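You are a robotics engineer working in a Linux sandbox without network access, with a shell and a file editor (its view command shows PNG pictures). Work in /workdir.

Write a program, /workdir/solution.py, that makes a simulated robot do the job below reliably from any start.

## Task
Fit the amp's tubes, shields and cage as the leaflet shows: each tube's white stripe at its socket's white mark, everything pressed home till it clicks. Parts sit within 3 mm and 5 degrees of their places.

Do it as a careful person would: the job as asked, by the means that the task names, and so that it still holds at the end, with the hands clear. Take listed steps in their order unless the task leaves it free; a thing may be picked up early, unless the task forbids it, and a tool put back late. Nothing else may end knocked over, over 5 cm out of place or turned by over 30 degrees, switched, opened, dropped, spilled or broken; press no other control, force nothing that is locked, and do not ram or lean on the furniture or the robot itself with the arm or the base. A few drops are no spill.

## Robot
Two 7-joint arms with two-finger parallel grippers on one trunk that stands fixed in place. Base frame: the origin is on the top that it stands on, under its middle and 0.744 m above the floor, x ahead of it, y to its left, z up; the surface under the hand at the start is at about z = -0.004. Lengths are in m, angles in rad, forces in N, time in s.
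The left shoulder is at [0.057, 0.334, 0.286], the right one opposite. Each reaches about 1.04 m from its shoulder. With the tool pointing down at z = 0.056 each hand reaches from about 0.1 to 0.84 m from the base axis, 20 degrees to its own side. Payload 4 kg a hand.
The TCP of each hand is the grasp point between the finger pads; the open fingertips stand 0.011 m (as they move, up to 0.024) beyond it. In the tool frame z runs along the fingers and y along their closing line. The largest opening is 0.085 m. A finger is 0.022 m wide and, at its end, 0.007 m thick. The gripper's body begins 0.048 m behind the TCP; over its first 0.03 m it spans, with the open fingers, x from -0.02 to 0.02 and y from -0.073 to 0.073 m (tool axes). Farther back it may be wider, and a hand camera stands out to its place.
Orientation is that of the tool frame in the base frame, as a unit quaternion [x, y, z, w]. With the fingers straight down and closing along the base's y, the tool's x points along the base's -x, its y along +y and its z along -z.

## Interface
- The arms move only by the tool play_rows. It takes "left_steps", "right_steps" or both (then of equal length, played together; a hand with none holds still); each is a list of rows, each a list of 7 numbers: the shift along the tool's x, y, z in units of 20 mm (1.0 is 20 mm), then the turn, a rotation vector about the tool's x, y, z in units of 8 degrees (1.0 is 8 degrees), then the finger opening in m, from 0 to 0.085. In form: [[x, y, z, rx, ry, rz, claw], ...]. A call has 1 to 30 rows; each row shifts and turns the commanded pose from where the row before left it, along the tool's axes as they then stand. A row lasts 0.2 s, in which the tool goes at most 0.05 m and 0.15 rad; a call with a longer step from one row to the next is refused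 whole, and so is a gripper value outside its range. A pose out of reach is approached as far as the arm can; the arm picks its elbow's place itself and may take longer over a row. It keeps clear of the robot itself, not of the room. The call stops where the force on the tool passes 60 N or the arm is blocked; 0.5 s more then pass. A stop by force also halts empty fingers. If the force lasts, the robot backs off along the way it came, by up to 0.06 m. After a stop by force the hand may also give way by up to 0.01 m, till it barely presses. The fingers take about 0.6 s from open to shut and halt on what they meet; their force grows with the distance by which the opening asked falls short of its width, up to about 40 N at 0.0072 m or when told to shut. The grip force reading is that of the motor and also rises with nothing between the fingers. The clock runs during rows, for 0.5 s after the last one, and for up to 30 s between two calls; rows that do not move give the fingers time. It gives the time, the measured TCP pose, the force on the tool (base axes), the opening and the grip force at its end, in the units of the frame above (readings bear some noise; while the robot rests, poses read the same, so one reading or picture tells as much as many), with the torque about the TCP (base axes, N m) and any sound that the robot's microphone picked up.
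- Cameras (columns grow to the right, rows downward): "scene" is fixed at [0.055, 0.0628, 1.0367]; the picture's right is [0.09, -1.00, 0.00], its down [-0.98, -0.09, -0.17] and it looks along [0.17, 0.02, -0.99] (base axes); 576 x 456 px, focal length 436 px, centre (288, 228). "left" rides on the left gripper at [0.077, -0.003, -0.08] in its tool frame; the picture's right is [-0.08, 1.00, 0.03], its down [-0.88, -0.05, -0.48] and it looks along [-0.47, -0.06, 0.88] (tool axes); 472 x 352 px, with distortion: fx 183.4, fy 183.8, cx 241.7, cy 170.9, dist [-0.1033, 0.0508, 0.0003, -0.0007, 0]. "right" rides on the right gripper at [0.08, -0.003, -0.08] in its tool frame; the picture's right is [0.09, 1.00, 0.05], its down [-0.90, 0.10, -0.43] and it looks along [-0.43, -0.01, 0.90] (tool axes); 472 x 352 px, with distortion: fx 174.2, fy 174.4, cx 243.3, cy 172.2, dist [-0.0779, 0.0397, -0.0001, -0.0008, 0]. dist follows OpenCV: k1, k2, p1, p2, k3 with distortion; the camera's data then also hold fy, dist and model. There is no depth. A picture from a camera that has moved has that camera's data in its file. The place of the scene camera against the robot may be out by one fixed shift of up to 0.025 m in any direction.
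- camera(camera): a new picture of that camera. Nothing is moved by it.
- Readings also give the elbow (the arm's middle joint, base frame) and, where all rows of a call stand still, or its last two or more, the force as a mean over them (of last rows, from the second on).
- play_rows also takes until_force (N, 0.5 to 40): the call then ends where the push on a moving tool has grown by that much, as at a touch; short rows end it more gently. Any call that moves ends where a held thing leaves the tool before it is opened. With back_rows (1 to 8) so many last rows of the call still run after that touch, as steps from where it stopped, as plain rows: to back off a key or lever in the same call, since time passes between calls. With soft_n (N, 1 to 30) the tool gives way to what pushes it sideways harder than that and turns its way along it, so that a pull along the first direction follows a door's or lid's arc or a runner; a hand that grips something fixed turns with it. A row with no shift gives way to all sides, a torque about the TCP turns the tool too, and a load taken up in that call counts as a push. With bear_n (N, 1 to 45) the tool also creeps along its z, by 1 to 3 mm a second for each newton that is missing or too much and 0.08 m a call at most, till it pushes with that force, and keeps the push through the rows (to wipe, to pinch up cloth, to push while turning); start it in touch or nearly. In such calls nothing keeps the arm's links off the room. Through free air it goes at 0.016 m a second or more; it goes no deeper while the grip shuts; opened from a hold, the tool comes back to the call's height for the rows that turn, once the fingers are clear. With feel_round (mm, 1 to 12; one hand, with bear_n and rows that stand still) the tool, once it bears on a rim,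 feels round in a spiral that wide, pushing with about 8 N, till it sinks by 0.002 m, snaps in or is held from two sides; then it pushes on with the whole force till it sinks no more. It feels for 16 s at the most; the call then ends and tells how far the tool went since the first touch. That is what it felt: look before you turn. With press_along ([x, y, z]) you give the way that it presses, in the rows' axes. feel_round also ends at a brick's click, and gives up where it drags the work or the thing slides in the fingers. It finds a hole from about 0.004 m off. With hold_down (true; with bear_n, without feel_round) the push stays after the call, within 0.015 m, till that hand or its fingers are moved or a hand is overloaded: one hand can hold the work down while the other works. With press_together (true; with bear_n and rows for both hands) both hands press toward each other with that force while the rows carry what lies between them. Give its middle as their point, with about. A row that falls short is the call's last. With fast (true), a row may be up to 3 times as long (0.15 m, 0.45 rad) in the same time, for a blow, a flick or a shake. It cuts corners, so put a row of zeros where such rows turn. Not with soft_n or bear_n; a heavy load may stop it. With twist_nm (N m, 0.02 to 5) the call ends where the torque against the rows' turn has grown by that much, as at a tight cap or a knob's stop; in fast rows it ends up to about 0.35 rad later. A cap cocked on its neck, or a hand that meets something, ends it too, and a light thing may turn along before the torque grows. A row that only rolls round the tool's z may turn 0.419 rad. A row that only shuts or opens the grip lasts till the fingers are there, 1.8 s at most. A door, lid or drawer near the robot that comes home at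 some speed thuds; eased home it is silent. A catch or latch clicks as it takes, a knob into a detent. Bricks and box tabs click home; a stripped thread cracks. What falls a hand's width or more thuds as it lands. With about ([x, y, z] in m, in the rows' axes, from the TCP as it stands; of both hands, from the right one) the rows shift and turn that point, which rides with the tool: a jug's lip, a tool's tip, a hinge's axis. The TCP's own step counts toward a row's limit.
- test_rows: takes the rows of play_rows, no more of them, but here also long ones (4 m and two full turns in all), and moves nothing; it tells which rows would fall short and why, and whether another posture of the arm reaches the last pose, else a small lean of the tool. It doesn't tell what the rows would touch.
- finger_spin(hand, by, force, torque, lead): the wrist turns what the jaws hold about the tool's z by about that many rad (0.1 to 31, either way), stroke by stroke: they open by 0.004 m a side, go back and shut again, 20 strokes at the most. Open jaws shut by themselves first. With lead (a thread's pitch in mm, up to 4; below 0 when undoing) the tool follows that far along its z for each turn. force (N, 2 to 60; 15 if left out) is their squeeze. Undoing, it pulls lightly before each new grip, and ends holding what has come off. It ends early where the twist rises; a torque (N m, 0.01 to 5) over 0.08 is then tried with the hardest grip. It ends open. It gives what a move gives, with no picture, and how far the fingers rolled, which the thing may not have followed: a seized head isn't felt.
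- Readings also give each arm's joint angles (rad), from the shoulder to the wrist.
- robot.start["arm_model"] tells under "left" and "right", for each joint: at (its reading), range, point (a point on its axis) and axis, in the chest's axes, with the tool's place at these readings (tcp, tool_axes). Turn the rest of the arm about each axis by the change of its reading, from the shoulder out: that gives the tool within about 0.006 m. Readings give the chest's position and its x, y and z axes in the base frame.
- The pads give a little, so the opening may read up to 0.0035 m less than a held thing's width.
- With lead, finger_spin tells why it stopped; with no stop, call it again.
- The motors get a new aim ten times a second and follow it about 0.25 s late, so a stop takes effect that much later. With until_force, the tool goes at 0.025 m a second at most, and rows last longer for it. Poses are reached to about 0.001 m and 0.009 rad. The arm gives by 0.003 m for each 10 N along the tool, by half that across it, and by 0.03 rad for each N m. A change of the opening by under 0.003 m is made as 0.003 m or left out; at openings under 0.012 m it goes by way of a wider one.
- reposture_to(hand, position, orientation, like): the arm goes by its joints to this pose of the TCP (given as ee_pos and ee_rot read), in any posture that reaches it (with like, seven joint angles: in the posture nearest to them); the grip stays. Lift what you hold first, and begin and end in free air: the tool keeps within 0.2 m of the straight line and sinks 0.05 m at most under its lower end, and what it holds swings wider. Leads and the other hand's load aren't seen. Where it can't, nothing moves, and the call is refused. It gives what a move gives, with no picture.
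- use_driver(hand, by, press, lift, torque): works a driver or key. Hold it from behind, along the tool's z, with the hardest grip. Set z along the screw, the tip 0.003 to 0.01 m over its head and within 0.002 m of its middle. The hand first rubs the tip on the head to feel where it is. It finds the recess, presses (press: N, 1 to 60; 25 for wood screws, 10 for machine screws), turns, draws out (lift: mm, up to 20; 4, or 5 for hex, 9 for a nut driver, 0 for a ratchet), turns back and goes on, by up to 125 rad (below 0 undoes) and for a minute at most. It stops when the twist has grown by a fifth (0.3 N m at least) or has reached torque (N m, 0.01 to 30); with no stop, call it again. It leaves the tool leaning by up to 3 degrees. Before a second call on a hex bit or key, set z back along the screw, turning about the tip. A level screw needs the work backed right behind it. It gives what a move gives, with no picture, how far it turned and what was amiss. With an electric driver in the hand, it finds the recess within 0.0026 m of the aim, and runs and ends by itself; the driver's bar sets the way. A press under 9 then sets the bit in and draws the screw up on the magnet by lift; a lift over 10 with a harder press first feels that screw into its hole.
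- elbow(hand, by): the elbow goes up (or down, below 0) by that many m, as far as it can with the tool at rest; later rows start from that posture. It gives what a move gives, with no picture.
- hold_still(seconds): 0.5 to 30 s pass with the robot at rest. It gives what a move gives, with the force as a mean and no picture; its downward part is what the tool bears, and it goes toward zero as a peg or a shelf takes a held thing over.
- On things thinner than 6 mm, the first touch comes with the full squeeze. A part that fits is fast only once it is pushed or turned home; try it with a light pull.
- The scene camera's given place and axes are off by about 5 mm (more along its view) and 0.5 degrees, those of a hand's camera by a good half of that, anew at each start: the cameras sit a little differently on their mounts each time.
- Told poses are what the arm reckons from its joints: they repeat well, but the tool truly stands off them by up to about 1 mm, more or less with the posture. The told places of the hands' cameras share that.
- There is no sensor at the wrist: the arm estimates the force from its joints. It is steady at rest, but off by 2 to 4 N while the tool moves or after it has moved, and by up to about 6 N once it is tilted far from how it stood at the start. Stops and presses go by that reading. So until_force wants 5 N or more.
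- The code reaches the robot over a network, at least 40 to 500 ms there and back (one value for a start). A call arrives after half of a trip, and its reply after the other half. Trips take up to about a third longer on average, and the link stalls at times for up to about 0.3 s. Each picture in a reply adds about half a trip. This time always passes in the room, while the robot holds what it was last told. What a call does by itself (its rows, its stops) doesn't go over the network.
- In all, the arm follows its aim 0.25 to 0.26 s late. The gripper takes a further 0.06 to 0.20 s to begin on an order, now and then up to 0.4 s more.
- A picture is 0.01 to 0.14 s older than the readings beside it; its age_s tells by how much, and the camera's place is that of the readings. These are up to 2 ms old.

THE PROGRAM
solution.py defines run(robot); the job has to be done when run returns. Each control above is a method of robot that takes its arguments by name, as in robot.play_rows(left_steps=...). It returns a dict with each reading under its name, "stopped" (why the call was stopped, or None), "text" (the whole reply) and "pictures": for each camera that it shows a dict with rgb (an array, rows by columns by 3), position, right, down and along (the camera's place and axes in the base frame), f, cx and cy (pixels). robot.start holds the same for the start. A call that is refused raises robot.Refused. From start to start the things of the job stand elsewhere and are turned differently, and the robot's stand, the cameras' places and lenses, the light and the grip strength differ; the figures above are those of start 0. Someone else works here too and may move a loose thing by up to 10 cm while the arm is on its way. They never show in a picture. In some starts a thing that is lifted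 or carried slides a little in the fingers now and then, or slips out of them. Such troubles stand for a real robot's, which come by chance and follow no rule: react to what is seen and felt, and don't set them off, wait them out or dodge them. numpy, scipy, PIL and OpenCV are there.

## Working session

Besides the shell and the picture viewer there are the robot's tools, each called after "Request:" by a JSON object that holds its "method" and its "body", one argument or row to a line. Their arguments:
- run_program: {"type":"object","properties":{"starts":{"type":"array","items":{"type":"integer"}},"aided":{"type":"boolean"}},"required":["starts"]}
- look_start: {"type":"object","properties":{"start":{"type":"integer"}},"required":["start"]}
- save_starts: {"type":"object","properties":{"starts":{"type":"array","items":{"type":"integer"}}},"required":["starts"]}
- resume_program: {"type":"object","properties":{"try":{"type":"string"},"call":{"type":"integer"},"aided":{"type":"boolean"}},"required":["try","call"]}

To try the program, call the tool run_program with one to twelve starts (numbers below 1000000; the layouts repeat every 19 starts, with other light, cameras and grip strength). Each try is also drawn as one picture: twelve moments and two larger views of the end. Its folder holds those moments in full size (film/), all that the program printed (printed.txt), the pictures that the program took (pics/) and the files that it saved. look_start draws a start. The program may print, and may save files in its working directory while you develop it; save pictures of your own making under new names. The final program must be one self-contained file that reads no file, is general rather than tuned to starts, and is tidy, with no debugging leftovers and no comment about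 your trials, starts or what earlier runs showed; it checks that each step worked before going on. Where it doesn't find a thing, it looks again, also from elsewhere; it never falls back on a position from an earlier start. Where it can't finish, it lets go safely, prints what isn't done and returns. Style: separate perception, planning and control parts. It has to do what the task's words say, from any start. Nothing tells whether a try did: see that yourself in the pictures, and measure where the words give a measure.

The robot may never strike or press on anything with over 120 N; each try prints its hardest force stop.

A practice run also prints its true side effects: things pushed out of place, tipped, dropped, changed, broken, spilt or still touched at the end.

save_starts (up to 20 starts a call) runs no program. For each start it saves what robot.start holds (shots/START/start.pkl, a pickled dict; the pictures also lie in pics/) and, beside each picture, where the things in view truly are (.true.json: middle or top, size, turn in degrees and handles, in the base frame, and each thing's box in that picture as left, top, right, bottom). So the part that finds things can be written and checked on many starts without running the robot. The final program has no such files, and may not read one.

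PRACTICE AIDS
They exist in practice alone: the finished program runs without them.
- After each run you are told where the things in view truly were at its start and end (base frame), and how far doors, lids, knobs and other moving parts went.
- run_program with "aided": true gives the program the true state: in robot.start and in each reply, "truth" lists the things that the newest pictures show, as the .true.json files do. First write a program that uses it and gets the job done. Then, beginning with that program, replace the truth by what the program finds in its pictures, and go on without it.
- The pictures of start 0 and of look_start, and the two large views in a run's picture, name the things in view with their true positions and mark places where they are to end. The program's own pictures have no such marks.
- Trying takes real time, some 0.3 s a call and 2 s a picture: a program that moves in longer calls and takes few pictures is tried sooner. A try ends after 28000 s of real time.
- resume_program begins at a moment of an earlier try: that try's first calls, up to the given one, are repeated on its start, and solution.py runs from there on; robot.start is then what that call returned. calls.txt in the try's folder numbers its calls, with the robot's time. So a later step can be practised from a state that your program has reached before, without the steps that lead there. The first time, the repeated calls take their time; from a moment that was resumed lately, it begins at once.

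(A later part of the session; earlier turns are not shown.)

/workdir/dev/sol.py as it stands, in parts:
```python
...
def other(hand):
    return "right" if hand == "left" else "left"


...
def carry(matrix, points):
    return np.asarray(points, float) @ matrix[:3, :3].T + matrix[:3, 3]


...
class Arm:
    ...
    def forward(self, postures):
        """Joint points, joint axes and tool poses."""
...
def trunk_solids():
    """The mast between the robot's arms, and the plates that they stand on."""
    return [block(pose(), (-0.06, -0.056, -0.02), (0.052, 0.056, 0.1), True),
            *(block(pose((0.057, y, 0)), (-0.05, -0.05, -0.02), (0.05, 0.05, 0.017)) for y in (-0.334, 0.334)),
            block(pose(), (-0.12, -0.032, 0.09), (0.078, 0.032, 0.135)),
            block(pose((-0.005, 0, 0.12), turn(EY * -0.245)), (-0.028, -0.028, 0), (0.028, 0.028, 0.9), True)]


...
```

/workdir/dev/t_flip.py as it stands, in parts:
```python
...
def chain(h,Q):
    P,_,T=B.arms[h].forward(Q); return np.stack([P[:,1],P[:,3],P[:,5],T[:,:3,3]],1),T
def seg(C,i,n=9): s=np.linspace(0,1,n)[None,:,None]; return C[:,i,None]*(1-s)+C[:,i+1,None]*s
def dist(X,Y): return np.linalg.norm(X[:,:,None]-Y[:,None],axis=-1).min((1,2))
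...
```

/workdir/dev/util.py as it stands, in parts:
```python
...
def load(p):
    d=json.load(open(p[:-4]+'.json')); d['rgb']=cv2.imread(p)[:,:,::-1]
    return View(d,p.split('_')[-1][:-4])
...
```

Request:
{"method": "run_program", "body": {
  "starts": [1,3,4],
  "aided": true
}}

```text
start 1: the program ran to its end; ended at 1667 s after 426 calls; force stops 0; side effects: none; picture: runs/029_start1/film.png
truly, at the start (base frame, m): preamp tube middle [0.22, 0.229, 0.011], turned -82.0 degrees; preamp tube middle [0.535, 0.165, 0.011], turned -16.0 degrees; power tube middle [0.457, 0.225, 0.012], turned 55.0 degrees; rectifier tube middle [0.364, 0.195, 0.013], turned 87.0 degrees; tube shield middle [0.168, -0.172, 0.015], turned -83.0 degrees; tube shield middle [0.191, -0.298, 0.015], turned 30.0 degrees; tube cage middle [0.337, -0.325, 0.024], turned 167.0 degrees; leaflet middle [0.569, -0.163, 0.119], turned -97.0 degrees; tube holder middle [0.398, 0.124, 0.008], turned -87.0 degrees; amp chassis middle [0.362, -0.094, 0.063], turned -96.0 degrees; black tone knob middle [0.495, 0.239, 0.004], turned -52.0 degrees; gold volume knob middle [0.364, 0.25, 0.004], turned -125.0 degrees; black tone knob middle [0.34, 0.293, 0.004], turned -105.0 degrees; soapbar pickup middle [0.491, 0.354, 0.01], turned -50.0 degrees; soapbar pickup middle [0.407, 0.394, 0.01], turned -2.0 degrees; gold volume knob middle [0.231, 0.316, 0.004], turned -74.0 degrees
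truly, at the end (base frame, m): preamp tube middle [0.22, 0.229, 0.011], turned -82.0 degrees; preamp tube middle [0.535, 0.165, 0.011], turned -16.0 degrees; power tube middle [0.457, 0.225, 0.012], turned 55.0 degrees; rectifier tube middle [0.364, 0.195, 0.013], turned 87.0 degrees; tube shield middle [0.168, -0.172, 0.015], turned -83.0 degrees; tube shield middle [0.191, -0.298, 0.015], turned 30.0 degrees; tube cage middle [0.337, -0.325, 0.024], turned 167.0 degrees; soapbar pickup middle [0.407, 0.394, 0.01], turned -2.0 degrees; leaflet middle [0.569, -0.163, 0.119], turned -97.0 degrees; amp chassis middle [0.362, -0.094, 0.063], turned -96.0 degrees; soapbar pickup middle [0.295, 0.411, 0.01], turned -26.0 degrees; soapbar pickup middle [0.491, 0.354, 0.01], turned -50.0 degrees; black tone knob middle [0.34, 0.293, 0.004], turned -105.0 degrees; gold volume knob middle [0.364, 0.25, 0.004], turned -125.0 degrees; gold volume knob middle [0.231, 0.316, 0.004], turned -74.0 degrees; black tone knob middle [0.495, 0.239, 0.004], turned -52.0 degrees
Counter({('near', 'ok'): 259, ('', 'ok'): 99, ('control', 'ok'): 8, ('control', 'refused'): 6, ('near', 'refused'): 5, ('near', 'flip'): 1})

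start 3: the program ran to its end; ended at 1640 s after 455 calls; force stops 0; side effects: none; picture: runs/029_start3/film.png
truly, at the start (base frame, m): preamp tube middle [0.177, 0.126, 0.01], turned -80.0 degrees; preamp tube middle [0.413, 0.249, 0.01], turned -82.0 degrees; power tube middle [0.376, 0.278, 0.012], turned -38.0 degrees; rectifier tube middle [0.324, 0.177, 0.058], turned -28.0 degrees; tube shield middle [0.144, -0.128, 0.015], turned 147.0 degrees; tube shield middle [0.215, -0.327, 0.015], turned -125.0 degrees; tube cage middle [0.402, -0.381, 0.023], turned 18.0 degrees; tube holder middle [0.356, 0.176, 0.007], turned -92.0 degrees; amp chassis middle [0.379, -0.069, 0.064], turned -101.0 degrees; leaflet middle [0.611, -0.088, 0.121], turned -98.0 degrees; gold volume knob middle [0.398, 0.331, 0.003], turned -87.0 degrees; black tone knob middle [0.513, 0.337, 0.003], turned -105.0 degrees; gold volume knob middle [0.276, 0.285, 0.003], turned -40.0 degrees; black tone knob middle [0.341, 0.364, 0.003], turned -143.0 degrees; soapbar pickup middle [0.413, 0.407, 0.009], turned -1.0 degrees; soapbar pickup middle [0.504, 0.429, 0.009], turned -10.0 degrees
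truly, at the end (base frame, m): preamp tube middle [0.177, 0.126, 0.01], turned -80.0 degrees; preamp tube middle [0.413, 0.249, 0.01], turned -82.0 degrees; power tube middle [0.376, 0.278, 0.012], turned -38.0 degrees; rectifier tube middle [0.324, 0.177, 0.058], turned -28.0 degrees; tube shield middle [0.144, -0.128, 0.015], turned 147.0 degrees; tube shield middle [0.215, -0.327, 0.015], turned -125.0 degrees; tube cage middle [0.402, -0.381, 0.023], turned 18.0 degrees; soapbar pickup middle [0.413, 0.407, 0.009], turned -1.0 degrees; black tone knob middle [0.341, 0.364, 0.003], turned -143.0 degrees; gold volume knob middle [0.398, 0.331, 0.003], turned -87.0 degrees; amp chassis middle [0.379, -0.069, 0.064], turned -101.0 degrees; soapbar pickup middle [0.276, 0.436, 0.009], turned -61.0 degrees; soapbar pickup middle [0.504, 0.429, 0.009], turned -10.0 degrees; black tone knob middle [0.513, 0.337, 0.003], turned -105.0 degrees; gold volume knob middle [0.276, 0.285, 0.003], turned -40.0 degrees; leaflet middle [0.611, -0.088, 0.121], turned -98.0 degrees
Counter({('near', 'ok'): 283, ('', 'ok'): 102, ('control', 'refused'): 9, ('control', 'ok'): 5, ('near', 'refused'): 5})

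start 4: the program ran to its end; ended at 1674 s after 423 calls; force stops 0; side effects: none; picture: runs/029_start4/film.png
truly, at the start (base frame, m): preamp tube middle [0.222, 0.274, 0.012], turned -112.0 degrees; preamp tube middle [0.534, 0.214, 0.012], turned 101.0 degrees; power tube middle [0.425, 0.164, 0.013], turned 68.0 degrees; rectifier tube middle [0.289, 0.221, 0.056], turned -160.0 degrees; tube shield middle [0.104, -0.105, 0.016], turned -74.0 degrees; tube shield middle [0.112, -0.221, 0.016], turned 95.0 degrees; tube cage middle [0.336, -0.278, 0.024], turned 51.0 degrees; leaflet middle [0.554, -0.071, 0.129], turned -95.0 degrees; amp chassis middle [0.348, -0.033, 0.061], turned -95.0 degrees; tube holder middle [0.319, 0.219, 0.008], turned -94.0 degrees; gold volume knob middle [0.402, 0.286, 0.005], turned -63.0 degrees; black tone knob middle [0.347, 0.364, 0.005], turned -92.0 degrees; black tone knob middle [0.476, 0.333, 0.005], turned -123.0 degrees
truly, at the end (base frame, m): preamp tube middle [0.222, 0.274, 0.012], turned -112.0 degrees; preamp tube middle [0.534, 0.214, 0.012], turned 101.0 degrees; power tube middle [0.425, 0.164, 0.013], turned 68.0 degrees; rectifier tube middle [0.289, 0.221, 0.056], turned -160.0 degrees; tube shield middle [0.104, -0.105, 0.016], turned -74.0 degrees; tube shield middle [0.112, -0.221, 0.016], turned 95.0 degrees; tube cage middle [0.336, -0.278, 0.024], turned 51.0 degrees; soapbar pickup middle [0.362, 0.46, 0.012], turned 4.0 degrees; soapbar pickup middle [0.451, 0.422, 0.012], turned -13.0 degrees; black tone knob middle [0.347, 0.364, 0.005], turned -92.0 degrees; gold volume knob middle [0.296, 0.393, 0.005], turned -104.0 degrees; gold volume knob middle [0.402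, 0.286, 0.005], turned -63.0 degrees; black tone knob middle [0.476, 0.333, 0.005], turned -123.0 degrees; leaflet middle [0.554, -0.071, 0.129], turned -95.0 degrees; soapbar pickup middle [0.232, 0.463, 0.012], turned -18.0 degrees; amp chassis middle [0.348, -0.033, 0.061], turned -95.0 degrees
Counter({('near', 'ok'): 262, ('', 'ok'): 97, ('control', 'ok'): 7, ('control', 'refused'): 7, ('near', 'refused'): 2, ('', 'refused'): 1})
```

```bash
cd /workdir && cat > /tmp/a.py <<'E'
__name__='x'; exec(open('/workdir/dev/t_flip.py').read())
mast=carry(trunk_solids()[-1].frame,np.outer(np.linspace(-.45,.45,60),EZ))[None]
f=lambda v:f'{v[0]*1000:3.0f}/{v.min()*1000:3.0f}/{v[-1]*1000:3.0f}'
for i,d in enumerate(D):
    if ('tag' in d and d['res']!='ok') or 'man' in d:
        h=d['h']; Q=np.linspace(d['a'],d['b'],25); C,T=chain(h,Q); O,_=chain(other(h),d['o'])
        print(i,d.get('tag','')[:1],d['res'][:4],h[0],d['a'].round(1),d['b'].round(1),'tcp',C[0,3].round(2),C[-1,3].round(2),'tz',T[[0,12,-1],2,2].round(2),'hh',f(dist(seg(C,2),seg(O,2))),'mast',f(dist(seg(C,2),mast)))
E
python3 /tmp/a.py | sed 's/  */ /g; s/\[ /[/g; s/0\././g'
```

```text
15 c refu r [1.4 .3 -.4 .7 .6 1.9 2.2] [1.7 .5 -.5 .5 .7 1.9 2.4] tcp [.17 .15 .57] [. .2 .56] tz [-.88 -.89 -.9 ] hh 326/326/427 mast 242/136/136
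21 c refu l [-.2 .5 . 2.2 -.8 1.7 -1.4] [-.2 .7 . 2.4 -1.1 1.7 -1.4] tcp [.23 .14 .3 ] [.24 .09 .33] tz [-.2 -.03 .11] hh 427/374/374 mast 300/295/302
24 c refu r [.6 .1 -.2 1.3 .3 1.6 . ] [1.7 .2 -.2 .9 .6 1.7 1.4] tcp [.41 -.09 .46] [.09 .16 .58] tz [-.95 -.88 -.8 ] hh 474/327/375 mast 461/145/145
27 c refu r [1.7 .5 -.5 .5 .7 1.9 2.4] [1.7 .5 -.5 .5 .7 1.9 2.4] tcp [.05 .2 .56] [. .2 .56] tz [-.89 -.89 -.9 ] hh 391/391/427 mast 162/136/136
30 c refu r [1.5 .2 -.3 1. .6 1.7 1.2] [1.7 .2 -.2 .9 .6 1.7 1.4] tcp [.15 .15 .57] [.09 .16 .58] tz [-.83 -.82 -.8 ] hh 345/345/375 mast 191/145/145
33 c refu r [-1.6 .2 -1.7 2.1 -1. 1.6 -.6] [-1.1 .7 -1.1 2.2 -1. 1.4 -.6] tcp [.23 -.08 .47] [.31 -.14 .43] tz [-.27 -.03 .16] hh 504/504/546 mast 318/318/403
39 c refu r [1.3 .2 -.4 1. .6 1.7 1. ] [1.7 .2 -.2 .9 .6 1.7 1.4] tcp [.2 .13 .55] [.09 .16 .58] tz [-.84 -.82 -.8 ] hh 328/328/376 mast 231/145/145
57 refu r [-.3 .4 -2. 2.1 .4 .9 1.3] [.3 . .1 1.7 . 1.5 . ] tcp [.1 -.02 .28] [.38 -.26 .36] tz [-.96 -1. -1. ] hh 128/102/358 mast 145/145/503
193 n refu l [.1 . -. 1.9 -.9 1.8 1.3] [-.5 .6 -.4 2.4 -1. 1.6 -2.9] tcp [.2 .07 .45] [.21 .1 .37] tz [-.5 -.21 .13] hh 142/130/149 mast 284/283/283
327 n refu l [-1. .3 -1.7 1.9 -.7 .9 -.8] [-.3 .9 -1.4 1.9 -1. 1. -.2] tcp [.27 -.04 .44] [.21 -.08 .48] tz [-.55 -.22 .11] hh 162/132/132 mast 347/309/309
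639 c refu l [-.2 .5 . 2.2 -.8 1.7 -1.4] [-.2 .7 . 2.4 -1.1 1.7 -1.4] tcp [.23 .14 .3 ] [.24 .09 .33] tz [-.2 -.03 .11] hh 427/375/375 mast 301/295/302
642 c refu r [1.6 .5 -.5 .6 .7 1.9 2.4] [1.7 .5 -.5 .5 .7 1.9 2.4] tcp [.05 .2 .56] [. .2 .56] tz [-.89 -.89 -.9 ] hh 389/389/426 mast 162/136/136
645 c refu l [-.1 .3 -.2 2. -.9 1.5 .7] [.1 .6 -.3 2.4 -1.8 1.5 -.4] tcp [.26 .06 .33] [.25 -.08 .38] tz [-.45 -.04 .16] hh 343/228/228 mast 313/291/315
654 c refu r [1.6 .4 -.5 .6 .7 1.9 2.3] [1.7 .5 -.5 .5 .7 1.9 2.4] tcp [.09 .18 .57] [. .2 .56] tz [-.89 -.89 -.9 ] hh 361/361/427 mast 190/136/136
657 c refu r [1.1 .2 -.3 1.1 .5 1.6 .7] [1.7 .2 -.2 .9 .6 1.7 1.4] tcp [.29 .07 .52] [.09 .16 .58] tz [-.89 -.85 -.8 ] hh 341/326/375 mast 314/145/145
660 c refu r [1.5 .2 -.3 1. .6 1.7 1.2] [1.7 .2 -.2 .9 .6 1.7 1.4] tcp [.15 .15 .57] [.09 .16 .58] tz [-.82 -.81 -.8 ] hh 344/344/375 mast 189/145/145
669 c refu r [.6 .1 -.3 1.3 .3 1.6 -. ] [1.7 .2 -.2 .9 .6 1.7 1.4] tcp [.4 -.09 .46] [.09 .16 .58] tz [-.94 -.88 -.8 ] hh 474/326/374 mast 460/145/145
672 c refu r [1.3 .3 -.5 .7 .6 1.9 2.2] [1.7 .5 -.5 .5 .7 1.9 2.4] tcp [.17 .15 .57] [. .2 .56] tz [-.88 -.89 -.9 ] hh 326/326/426 mast 243/136/136
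675 c refu r [-1.6 .2 -1.7 2.1 -1. 1.5 -.6] [-1.1 .7 -1.1 2.2 -1. 1.4 -.6] tcp [.22 -.08 .47] [.31 -.14 .43] tz [-.27 -.02 .16] hh 505/505/545 mast 317/317/403
720 n refu r [-.1 -1. -.3 2. -.9 1.4 -2.9] [-.3 .7 -.4 2.3 -1.1 1.6 -1. ] tcp [.1 -.02 .49] [.23 -.05 .38] tz [-.57 -.55 .16] hh 152/ 57/ 81 mast 185/185/295
729 n refu r [-.3 -.2 -1. 2.1 -.3 .9 -. ] [-.3 .7 -.8 1.7 -1.1 1.7 .9] tcp [.24 -.04 .28] [.3 -.02 .48] tz [-.95 -.61 .18] hh 137/ 99/175 mast 279/250/380
763 n refu r [.1 -1.2 .4 2.4 -.6 1.5 -.1] [-.2 .6 . 2.4 -1.1 1.7 1.8] tcp [.08 -.17 .38] [.23 -.08 .35] tz [-.48 -.46 .12] hh 194/ 79/ 87 mast 220/216/301
1003 n refu l [-.6 1.1 -1.9 2. .5 .9 2.6] [-.5 1.2 -1.5 1.9 -1. .6 -2.3] tcp [.3 .03 .32] [.41 -.08 .45] tz [-.59 -.14 .15] hh 181/136/161 mast 349/329/485
1016 n refu l [-. .1 -.1 1.7 -.5 1.7 .6] [-.2 .6 -.4 1.9 -1.4 1.6 .9] tcp [.31 .19 .39] [.37 -. .45] tz [-.86 -.4 .17] hh 219/112/145 mast 416/376/441
1572 c refu l [-.2 .5 . 2.2 -.8 1.7 -1.4] [-.2 .7 . 2.4 -1.1 1.7 -1.4] tcp [.23 .14 .3 ] [.24 .09 .33] tz [-.19 -.02 .11] hh 427/375/375 mast 300/295/302
1575 c refu l [-.2 .4 . 2. -.5 1.6 -1.4] [-.2 .7 . 2.4 -1.1 1.7 -1.4] tcp [.25 .21 .27] [.24 .09 .33] tz [-.57 -.19 .11] hh 490/375/375 mast 356/295/302
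1578 c refu r [.6 .1 -.2 1.3 .3 1.6 . ] [1.7 .2 -.2 .9 .6 1.7 1.4] tcp [.41 -.09 .46] [.09 .16 .58] tz [-.94 -.88 -.8 ] hh 473/326/375 mast 460/145/145
1584 c refu r [-1.6 .2 -1.7 2.1 -1. 1.6 -.6] [-1.1 .7 -1.1 2.2 -1. 1.4 -.6] tcp [.23 -.08 .47] [.31 -.14 .43] tz [-.27 -.03 .16] hh 504/504/545 mast 318/318/403
1596 c refu r [1.1 .2 -.3 1.1 .5 1.6 .7] [1.7 .2 -.2 .9 .6 1.7 1.4] tcp [.29 .07 .52] [.09 .16 .58] tz [-.88 -.84 -.8 ] hh 340/325/374 mast 314/145/145
1599 c refu r [1.3 .2 -.4 1. .6 1.7 1. ] [1.7 .2 -.2 .9 .6 1.7 1.4] tcp [.2 .13 .55] [.09 .16 .58] tz [-.85 -.82 -.8 ] hh 327/327/374 mast 232/145/145
1650 n refu r [.4 . .2 1.7 . 1.5 . ] [.2 .2 . 2.2 -1.5 1.8 .9] tcp [.38 -.26 .36] [.26 .01 .49] tz [-1. -.63 .1 ] hh 375/157/180 mast 504/292/350
1766 n refu r [-.4 .4 -1.5 2. -. .8 2.6] [-.3 .8 -1.2 2.1 -1.5 1. 1.6] tcp [.21 .03 .3 ] [.25 .1 .47] tz [-.85 -.41 .16] hh 112/112/153 mast 256/215/350
1780 n refu l [-.8 .6 -1. 2.1 -.6 1.3 .6] [-.8 1.3 -1. 2.3 -1.2 .8 2.8] tcp [.23 .14 .3 ] [.32 .05 .3 ] tz [-.43 -.04 .17] hh 218/156/156 mast 309/309/360
1800 n flip l [-.2 . -. 1.7 -. 1.5 . ] [1. -. . 1.9 -.8 1.2 -.8] tcp [.38 .4 .36] [.08 -.08 .4 ] tz [-1. -.92 -.72] hh 491/105/197 mast 589/164/164
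1820 n refu l [-.3 .3 -1. 2.2 -.6 .9 -.3] [. 1. -.6 2.2 -1.4 1.2 1.1] tcp [.2 .03 .24] [.2 -.08 .28] tz [-.79 -.32 .1 ] hh 196/124/124 mast 230/199/249
1888 n refu l [-1.2 -.6 -1.6 2.2 -1.4 .9 1.2] [-.1 .9 -1. 2.4 -1.4 1. 2. ] tcp [.3 -.05 .23] [.09 -.06 .36] tz [-.83 -.34 .17] hh 156/ 79/161 mast 319/160/160
2718 flip l [-.1 1. -.3 2.4 -1.6 1.5 -1.3] [-. 1.4 -.2 2.4 -1.5 1.5 -1.1] tcp [.31 -.01 .27] [.26 -. .17] tz [.17 .17 .17] hh 149/115/115 mast 347/267/267
2719 refu l [1.8 -.6 1.2 1.7 .6 1.7 2.6] [-.1 1. -.3 2.4 -1.6 1.5 -1.3] tcp [.38 .4 .36] [.31 -.01 .27] tz [-1. -.7 .17] hh 544/ 93/149 mast 588/182/347
2720 refu l [.8 .2 .5 2.1 -.5 1.6 .6] [-.1 1. -.3 2.4 -1.6 1.5 -1.3] tcp [.14 .13 .29] [.31 -.01 .27] tz [-.7 -.19 .17] hh 241/ 93/149 mast 225/182/347
2721 refu l [.4 .6 .1 2.2 -1.1 1.6 -.3] [-.1 1. -.3 2.4 -1.6 1.5 -1.3] tcp [.16 .01 .27] [.31 -.01 .27] tz [-.19 .04 .17] hh 124/ 93/149 mast 198/198/347
2722 flip l [.2 .8 -.1 2.3 -1.3 1.6 -.8] [-.1 1. -.3 2.4 -1.6 1.5 -1.3] tcp [.23 -.02 .28] [.31 -.01 .27] tz [.04 .12 .17] hh 93/ 93/149 mast 262/262/347
2723 ok l [.4 .6 .1 2.2 -1.1 1.6 -.3] [.2 .8 -.1 2.3 -1.3 1.6 -.8] tcp [.16 .01 .27] [.23 -.02 .28] tz [-.19 -.06 .04] hh 124/ 93/ 93 mast 198/198/262
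2724 ok l [.8 .2 .5 2.1 -.5 1.6 .6] [.4 .6 .1 2.2 -1.1 1.6 -.3] tcp [.14 .13 .29] [.16 .01 .27] tz [-.7 -.46 -.19] hh 241/124/124 mast 225/182/198
2725 ok l [.1 .9 -.1 2.4 -1.4 1.6 -.9] [-.1 1. -.3 2.4 -1.6 1.5 -1.3] tcp [.24 -.02 .28] [.31 -.01 .27] tz [.08 .14 .17] hh 98/ 98/149 mast 279/279/347
2726 ok l [.3 .7 . 2.3 -1.2 1.6 -.5] [.1 .9 -.1 2.4 -1.4 1.6 -.9] tcp [.18 -. .27] [.24 -.02 .28] tz [-.09 . .08] hh 104/ 93/ 98 mast 220/220/279
2727 ok l [.5 .5 .2 2.2 -1. 1.6 -.2] [.3 .7 . 2.3 -1.2 1.6 -.5] tcp [.14 .03 .27] [.18 -. .27] tz [-.3 -.19 -.09] hh 148/104/104 mast 185/185/220
```

```bash
cd /workdir && cat > /tmp/a.py <<'E'
__name__='x'; exec(open('/workdir/dev/t_flip.py').read())
mast=carry(trunk_solids()[-1].frame,np.outer(np.linspace(-.45,.45,60),EZ))[None]
X=[]
for i,d in enumerate(D):
    if 'tag' in d or 'man' in d:
        h=d['h']; Q=np.linspace(d['a'],d['b'],25); C,T=chain(h,Q); X.append((T[-1,2,2],T[0,2,2],d['res'],np.abs(d['a']-d['b']).max(),C[0,3,2],C[-1,3,2],C[0,2,2],C[-1,2,2],np.abs(d.get('q',d['b'])-d['b']).max()))
for lo,hi in zip([-1.1,-.5,-.2,0,.05,.08,.1,.12,.15],[-.5,-.2,0,.05,.08,.1,.12,.15,1]):
    R=[x for x in X if lo<=x[0]<hi]; print(lo,hi,len(R),sum(x[2]!='ok' for x in R))
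for x in sorted(X):
    if x[0]>.09: print('tz %.3f from %.2f %s move %.1f tcpz %.2f %.2f wristz %.2f %.2f dev %.2f'%x)
R=pickle.load(open('dev/refs.pkl','rb')); Z=np.array([(B.arms[h].forward(b)[2][0,2,2],dist(seg(chain(h,b)[0],2),mast)[0]) for h,a,b in R])
print(np.sort(Z[:,0]).round(2))
E
python3 /tmp/a.py | sed 's/  */ /g; s/\[ /[/g; s/0\././g'
```

```text
-1.1 -.5 895 16
-.5 -.2 171 0
-.2 0 64 0
0 .05 9 0
.05 .08 3 0
.08 .1 0 0
.1 .12 7 7
.12 .15 3 3
.15 1 16 15
tz .103 from -1.00 refused move 1.5 tcpz .36 .49 wristz .67 .46 dev .00
tz .104 from -.79 refused move 1.4 tcpz .24 .28 wristz .48 .25 dev .00
tz .107 from -.55 refused move .6 tcpz .44 .48 wristz .62 .45 dev .00
tz .112 from -.57 refused move .5 tcpz .27 .33 wristz .45 .29 dev .00
tz .112 from -.20 refused move .3 tcpz .30 .33 wristz .36 .29 dev .00
tz .112 from -.20 refused move .3 tcpz .30 .33 wristz .36 .29 dev .00
tz .112 from -.19 refused move .3 tcpz .30 .33 wristz .36 .29 dev .00
tz .123 from -.48 refused move 1.9 tcpz .38 .35 wristz .53 .31 dev .00
tz .134 from -.50 refused move 4.2 tcpz .45 .37 wristz .60 .33 dev .00
tz .148 from -.59 refused move 4.9 tcpz .32 .45 wristz .51 .40 dev .00
tz .158 from -.85 refused move 1.4 tcpz .30 .47 wristz .56 .42 dev .00
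tz .160 from -.57 refused move 1.9 tcpz .49 .38 wristz .67 .33 dev .00
tz .163 from -.45 refused move 1.1 tcpz .33 .38 wristz .47 .33 dev .00
tz .164 from -.27 refused move .6 tcpz .47 .43 wristz .55 .38 dev .00
tz .164 from -.27 refused move .6 tcpz .47 .43 wristz .55 .38 dev .00
tz .164 from -.27 refused move .6 tcpz .47 .43 wristz .55 .38 dev .00
tz .169 from -.43 refused move 2.2 tcpz .30 .30 wristz .43 .25 dev .00
tz .170 from .17 flip move .4 tcpz .27 .17 wristz .22 .12 dev .00
tz .174 from -.83 refused move 1.5 tcpz .23 .36 wristz .48 .31 dev .00
tz .174 from -1.00 refused move 3.9 tcpz .36 .27 wristz .67 .22 dev .00
tz .174 from -.70 refused move 2.0 tcpz .29 .27 wristz .51 .22 dev .00
tz .174 from -.19 refused move 1.0 tcpz .27 .27 wristz .33 .22 dev .00
tz .174 from .04 flip move .5 tcpz .28 .27 wristz .26 .22 dev .00
tz .174 from .08 ok move .4 tcpz .28 .27 wristz .25 .22 dev .00
tz .174 from -.86 refused move .9 tcpz .39 .45 wristz .65 .40 dev .00
tz .180 from -.95 refused move .9 tcpz .28 .48 wristz .58 .42 dev .00
[-1. -1. -1. -1. -1. -1. -1. -1. -1. -1. -1. -1. -1. -1. -1. -1. -1. -1. -1. -1. -1. -1. -1. -.99 -.98 -.92 -.92 -.91
 -.91 -.91 -.91 -.91 -.91 -.91 -.91 -.91 -.91 -.91 -.91 -.91 -.91 -.91 -.91 -.9 -.9 -.9 -.9 -.84 -.83 -.8 -.8 -.8 -.8 -.79 -.79 -.78
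 -.74 -.71 -.56 -.51 -.47 -.33 .1 .11 .11 .11 .11 .11 .11 .11 .11 .12 .12 .12 .12 .12 .13 .13 .13 .13 .13 .13 .13 .13
 .13 .14 .14 .14 .14 .14 .14 .15 .15 .15 .15 .16 .16 .17 .17 .17 .17 .17 .17 .17 .17 .17 .17 .18 .18 .18 .18 .18
 .18 .19 .19 .19 .2 .2 .21 .21 .22 .23 .23 .23 .24 .24 .24 .24 .24 .24 .24 .24 .25 .25 .25 .27 .27 .27 .28 .28
 .3 .32 .35 .35 .37 .37 .39 .39 .42 .42 .46 .48 .53 .69]
```

```bash
cd /workdir && ls src dev && wc -l src/* && cat src/a_head.py src/b_kit.py
```

```text
dev:
__pycache__
bench_0.pkl
bench_1.pkl
bench_10.pkl
bench_11.pkl
bench_12.pkl
bench_13.pkl
bench_14.pkl
bench_15.pkl
bench_16.pkl
bench_17.pkl
bench_18.pkl
bench_2.pkl
bench_20.pkl
bench_22.pkl
bench_28.pkl
bench_3.pkl
bench_4.pkl
bench_5.pkl
bench_6.pkl
bench_7.pkl
bench_8.pkl
bench_9.pkl
cal.pkl
dir.pkl
e1.py
e2.py
e3.py
exp_base.py
extra_drop.py
extra_x.py
final.py
fit.txt
fits.pkl
harness.py
lg.sh
m1.py
m10.py
m11.py
m12.py
m13.py
m14.py
m15.py
m16.py
m17.py
m2.py
m3.py
m4.py
m5.py
m6.py
m7.py
m8.py
m9.py
mk.sh
mkbench.py
mont.py
names.py
plans.pkl
refs.pkl
rep.py
s1.py
s2.py
s3.py
s4.py
s5.py
sheet.py
sol.py
sur.pkl
surveys.py
t_arm.py
t_cal.py
t_dir.py
t_ex.py
t_ex2.py
t_fit.py
t_flip.py
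t_follow.py
t_hover.py
t_job_old.py
t_leaf.py
t_meet.py
t_offer.py
t_pick.py
t_rate.py
t_ref.py
t_show.py
t_sing.py
t_slide.py
t_spot.py
t_stand.py
t_stripe.py
t_stripe2.py
t_stripe3.py
t_sur.py
t_watch.py
t_yaw.py
util.py
yaw.pkl

src:
a_head.py
b_kit.py
c_view.py
cc_edges.py
d_amp.py
e_parts.py
f_bench.py
g_held.py
m_arm.py
n_world.py
p_grasp.py
q_shove.py
r_body.py
s_scout.py
t_hands.py
u_job.py
   145 src/a_head.py
   134 src/b_kit.py
   150 src/c_view.py
   158 src/cc_edges.py
   105 src/d_amp.py
   189 src/e_parts.py
   329 src/f_bench.py
   102 src/g_held.py
   106 src/m_arm.py
   265 src/n_world.py
   253 src/p_grasp.py
   125 src/q_shove.py
   140 src/r_body.py
   172 src/s_scout.py
   364 src/t_hands.py
    85 src/u_job.py
  2822 total
"""Fits a tube amp's tubes, shields and cage with two arms.

A part that lies on the bench is lifted by one hand and passed to the other, which takes it by
its top. The free hand's camera then measures how it is held, and the part is lowered onto its
seat and pressed home.

Sections: geometry, the kit, perception, planning, control, the job.
"""
from contextlib import suppress
from copy import copy
from dataclasses import dataclass, field, replace
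from functools import cached_property, lru_cache, partial
from itertools import islice, takewhile

import cv2
import numpy as np
from scipy import ndimage
from scipy.linalg import expm
from scipy.optimize import least_squares
from scipy.spatial.transform import Rotation

# ======================================================================================
# Geometry
# ======================================================================================

EX, EY, EZ = np.eye(3)
DOWN = np.diag([-1.0, 1.0, -1.0])
HANDS = ("left", "right")
DEBUG = {}  # DEV
note = checkpoint = lambda *a, **k: None  # DEV


def other(hand):
    return "right" if hand == "left" else "left"


def unit(v):
    v = np.asarray(v, float)
    return v / (np.linalg.norm(v, axis=-1, keepdims=True) + 1e-12)


def turn(rotvec):
    return Rotation.from_rotvec(rotvec).as_matrix()


def rotvec(matrix):
    return Rotation.from_matrix(matrix).as_rotvec()


def wrap(angle):
    return (angle + np.pi) % (2 * np.pi) - np.pi


def heading(angle):
    angle = np.asarray(angle, float)
    return np.stack([np.cos(angle), np.sin(angle), np.zeros_like(angle)], -1)


def pose(position=(0, 0, 0), axes=np.eye(3)):
    matrix = np.eye(4)
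    matrix[:3, :3], matrix[:3, 3] = axes, position
    return matrix


def spin(angle):
    return pose(axes=turn(EZ * angle))


def inverse(matrix):
    return pose(-matrix[:3, :3].T @ matrix[:3, 3], matrix[:3, :3].T)


def carry(matrix, points):
    return np.asarray(points, float) @ matrix[:3, :3].T + matrix[:3, 3]


def axes_from(z, x_hint):
    """Axes with the given z, and x as near to the hint as can be."""
    z = unit(z)
    y = np.cross(z, x_hint)
    if np.linalg.norm(y) < 1e-6:
        y = np.cross(z, np.roll(x_hint, 1))
    y = unit(y)
    return np.column_stack([np.cross(y, z), y, z])


def on_level(motion, point):
    """The share of a motion, as it moves a point, that goes along the bench."""
    axes = turn(EZ * rotvec(motion[:3, :3]))
    return pose((carry(motion, point) - axes @ point) * [1, 1, 0], axes)


def grid(*ticks):
    return np.stack(np.meshgrid(*ticks, indexing="ij"), -1).reshape(-1, len(ticks))


def interpolate(start, end, step, swing):
    """Evenly spaced poses after `start` up to `end`, at most a step and a swing apart."""
    shift, twist = end[:3, 3] - start[:3, 3], rotvec(start[:3, :3].T @ end[:3, :3])
    count = max(1, int(np.ceil(max(np.linalg.norm(shift) / step, np.linalg.norm(twist) / swing))))
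    return [pose(start[:3, 3] + shift * share, start[:3, :3] @ turn(twist * share))
            for share in np.arange(1, count + 1) / count]


def angles_to(degrees, step):
    return np.radians(np.arange(0, degrees, step))


def bearing(azimuth, elevation):
    return np.cos(elevation) * heading(azimuth) + np.sin(elevation) * EZ


@dataclass
class Solid:
    """A box, or a cylinder along its z, given by its middle's pose and its half sizes."""
    frame: np.ndarray
    half: np.ndarray
    is_round: bool = False

    def distance(self, points):
        local = (points - self.frame[:3, 3]) @ self.frame[:3, :3]
        if self.is_round:
            over = np.stack([np.hypot(local[..., 0], local[..., 1]) - self.half[0],
                             np.abs(local[..., 2]) - self.half[2]], -1)
        else:
            over = np.abs(local) - self.half
        return np.sqrt((np.maximum(over, 0) ** 2).sum(-1)) + np.minimum(over.max(-1), 0)

    def hides(self, eye, points):
        """Whether the lines from the eye to the points pass through the solid."""
        start = carry(inverse(self.frame), eye)
        run = carry(inverse(self.frame), points) - start + 1e-12
        ends = np.stack([(-self.half - start) / run, (self.half - start) / run])
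        enter, leave = ends.min(0).max(-1), ends.max(0).min(-1)
        if self.is_round:
            square = (run[..., :2] ** 2).sum(-1)
            middle = -(run[..., :2] @ start[:2]) / square
            chord = np.sqrt(np.maximum(middle ** 2 - (start[:2] @ start[:2] - self.half[0] ** 2) / square, 0))
            enter, leave = np.maximum(enter, middle - chord), np.minimum(leave, middle + chord)
        return np.maximum(enter, 0) < np.minimum(leave, 1)


def block(frame, low, high, is_round=False):
    low, high = np.asarray(low, float), np.asarray(high, float)
    return Solid(frame @ pose((low + high) / 2), (high - low) / 2, is_round)
# ======================================================================================
# The kit. Sizes are nominal; one common scale is measured on the amp.
# ======================================================================================

# The amp's frame lies on the bench under its row of sockets: x to its back, y to its left.
# The sockets' marks face its front.
SOCKET_Y = np.array([0.108, 0.045, -0.035, -0.095])
SOCKET_TOP, SOCKET_RADIUS, PIN_CIRCLE = 0.0754, 0.0155, 0.0088
CHASSIS = np.array([(-0.05, -0.15, 0.009), (0.12, 0.15, 0.062)])
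TRANSFORMERS = np.array([(0.045, -0.125, 0.062), (0.115, 0.125, 0.13)])
CONTROLS = np.array([(-0.066, -0.135, 0.018), (-0.05, 0.05, 0.052)])
PLATE = np.array([(-0.023, -0.119, 0.062), (0.023, -0.011, 0.066)])

HOLDER = np.array([(-0.119, -0.0245, 0.003), (0.119, 0.0245, 0.022)])
HOLDER_PAD = np.array([(-0.12, -0.03, 0.0), (0.12, 0.03, 0.003)])
HOLDER_HOLES = grid((-0.09, -0.03, 0.03, 0.09), [0], [0.01])
PAGE_WIDTH, PAGE_HEIGHT, PAGE_LEAN = 0.412, 0.3, np.radians(30)

PINS, LABEL, BASE_TOP = 0.012, (0.0185, 0.0235), 0.033
CAGE_BAR = 0.0585


@dataclass
class Amp:
    frame: np.ndarray
    scale: float

    @property
    def bench(self):
        return self.frame[2, 3]

    def point(self, local):
        return carry(self.frame, self.scale * np.asarray(local, float))

    def socket(self, index):
        return self.point([0, SOCKET_Y[index], SOCKET_TOP])

    def is_under(self, places):
        local = carry(inverse(self.frame), places)[..., :2] / self.scale
        return ((local > CHASSIS[0, :2]) & (local < CHASSIS[1, :2])).all(-1)

    def floor(self, place):
        """The height of what a thing rests on at a place: the chassis or the bench."""
        return self.bench + self.is_under(place) * self.scale * CHASSIS[1, 2]

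    def nudged(self, change):
        """Shifted by x, y, z, turned about the vertical and scaled."""
        return Amp(pose(change[:3]) @ self.frame @ spin(change[3]), self.scale + change[4])

    def solids(self):
        return [block(self.frame, *self.scale * box) for box in (CHASSIS * [(1, 1, 0), (1, 1, 1)], TRANSFORMERS, CONTROLS)]


@dataclass(frozen=True)
class Kind:
    """A sort of part. Its frame lies at its foot, with z toward its top; seated, it has the amp's axes.

    If it goes down to within `lead_in` of its seat without a push, it has found its way in.
    """
    name: str
    length: float
    radius: float
    top_radius: float
    base_tone: tuple = ()
    half_width: float = 0.0
    lead_in: float = 0.0045

    @property
    def is_tube(self):
        return bool(self.base_tone)

    @property
    def anchor(self):
        """The height of its most telling spot."""
        return (PINS + BASE_TOP) / 2 if self.is_tube else self.length / 2


PREAMP = Kind("preamp tube", 0.0715, 0.0142, 0.0132, (0.92, 0.58, 0.33))
POWER = Kind("power tube", 0.0895, 0.0155, 0.0145, (0.3, 0.3, 0.3))
RECTIFIER = Kind("rectifier", 0.0965, 0.016, 0.0151, (1.1, 0.32, 0.3))
SHIELD = Kind("shield", 0.077, 0.0185, 0.0185, lead_in=0.0055)
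CAGE = Kind("cage", 0.106, 0.0265, 0.0265, half_width=0.058, lead_in=0.0036)
TUBES = (PREAMP, POWER, RECTIFIER)

# The leaflet's steps: each part and where its foot sits in the amp's frame.
STEPS = [(kind, (0, y, SOCKET_TOP - PINS)) for kind, y in zip((PREAMP, PREAMP, POWER, RECTIFIER), SOCKET_Y)]
STEPS += [(SHIELD, (0, y, CHASSIS[1, 2])) for y in SOCKET_Y[:2]]
STEPS += [(CAGE, (0, SOCKET_Y[2:].mean(), CHASSIS[1, 2]))]


@dataclass(eq=False)
class Part:
    kind: Kind
    scale: float
    frame: np.ndarray
    score: float = 0.0

    @property
    def length(self):
        return self.kind.length * self.scale

    @property
    def radius(self):
        return self.kind.radius * self.scale

    @property
    def axis(self):
        return self.frame[:3, 2]

    @property
    def is_standing(self):
        return self.axis[2] > 0.9

    @property
    def middle(self):
        return carry(self.frame, EZ * self.length / 2)

    @property
    def corners(self):
        side = max(self.radius, self.kind.half_width * self.scale)
        return np.array([(-self.radius, -side, 0), (self.radius, side, self.length)])

    def point(self, local):
        return carry(self.frame, self.scale * np.asarray(local, float))

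    def moved(self, matrix):
        return replace(self, frame=matrix @ self.frame)

    def flipped(self):
        """The same place, with top and foot exchanged."""
        return replace(self, frame=self.frame @ pose(EZ * self.length, np.diag([1.0, -1.0, -1.0])))

    def solid(self):
        return block(self.frame, *self.corners, self.kind is not CAGE)
```

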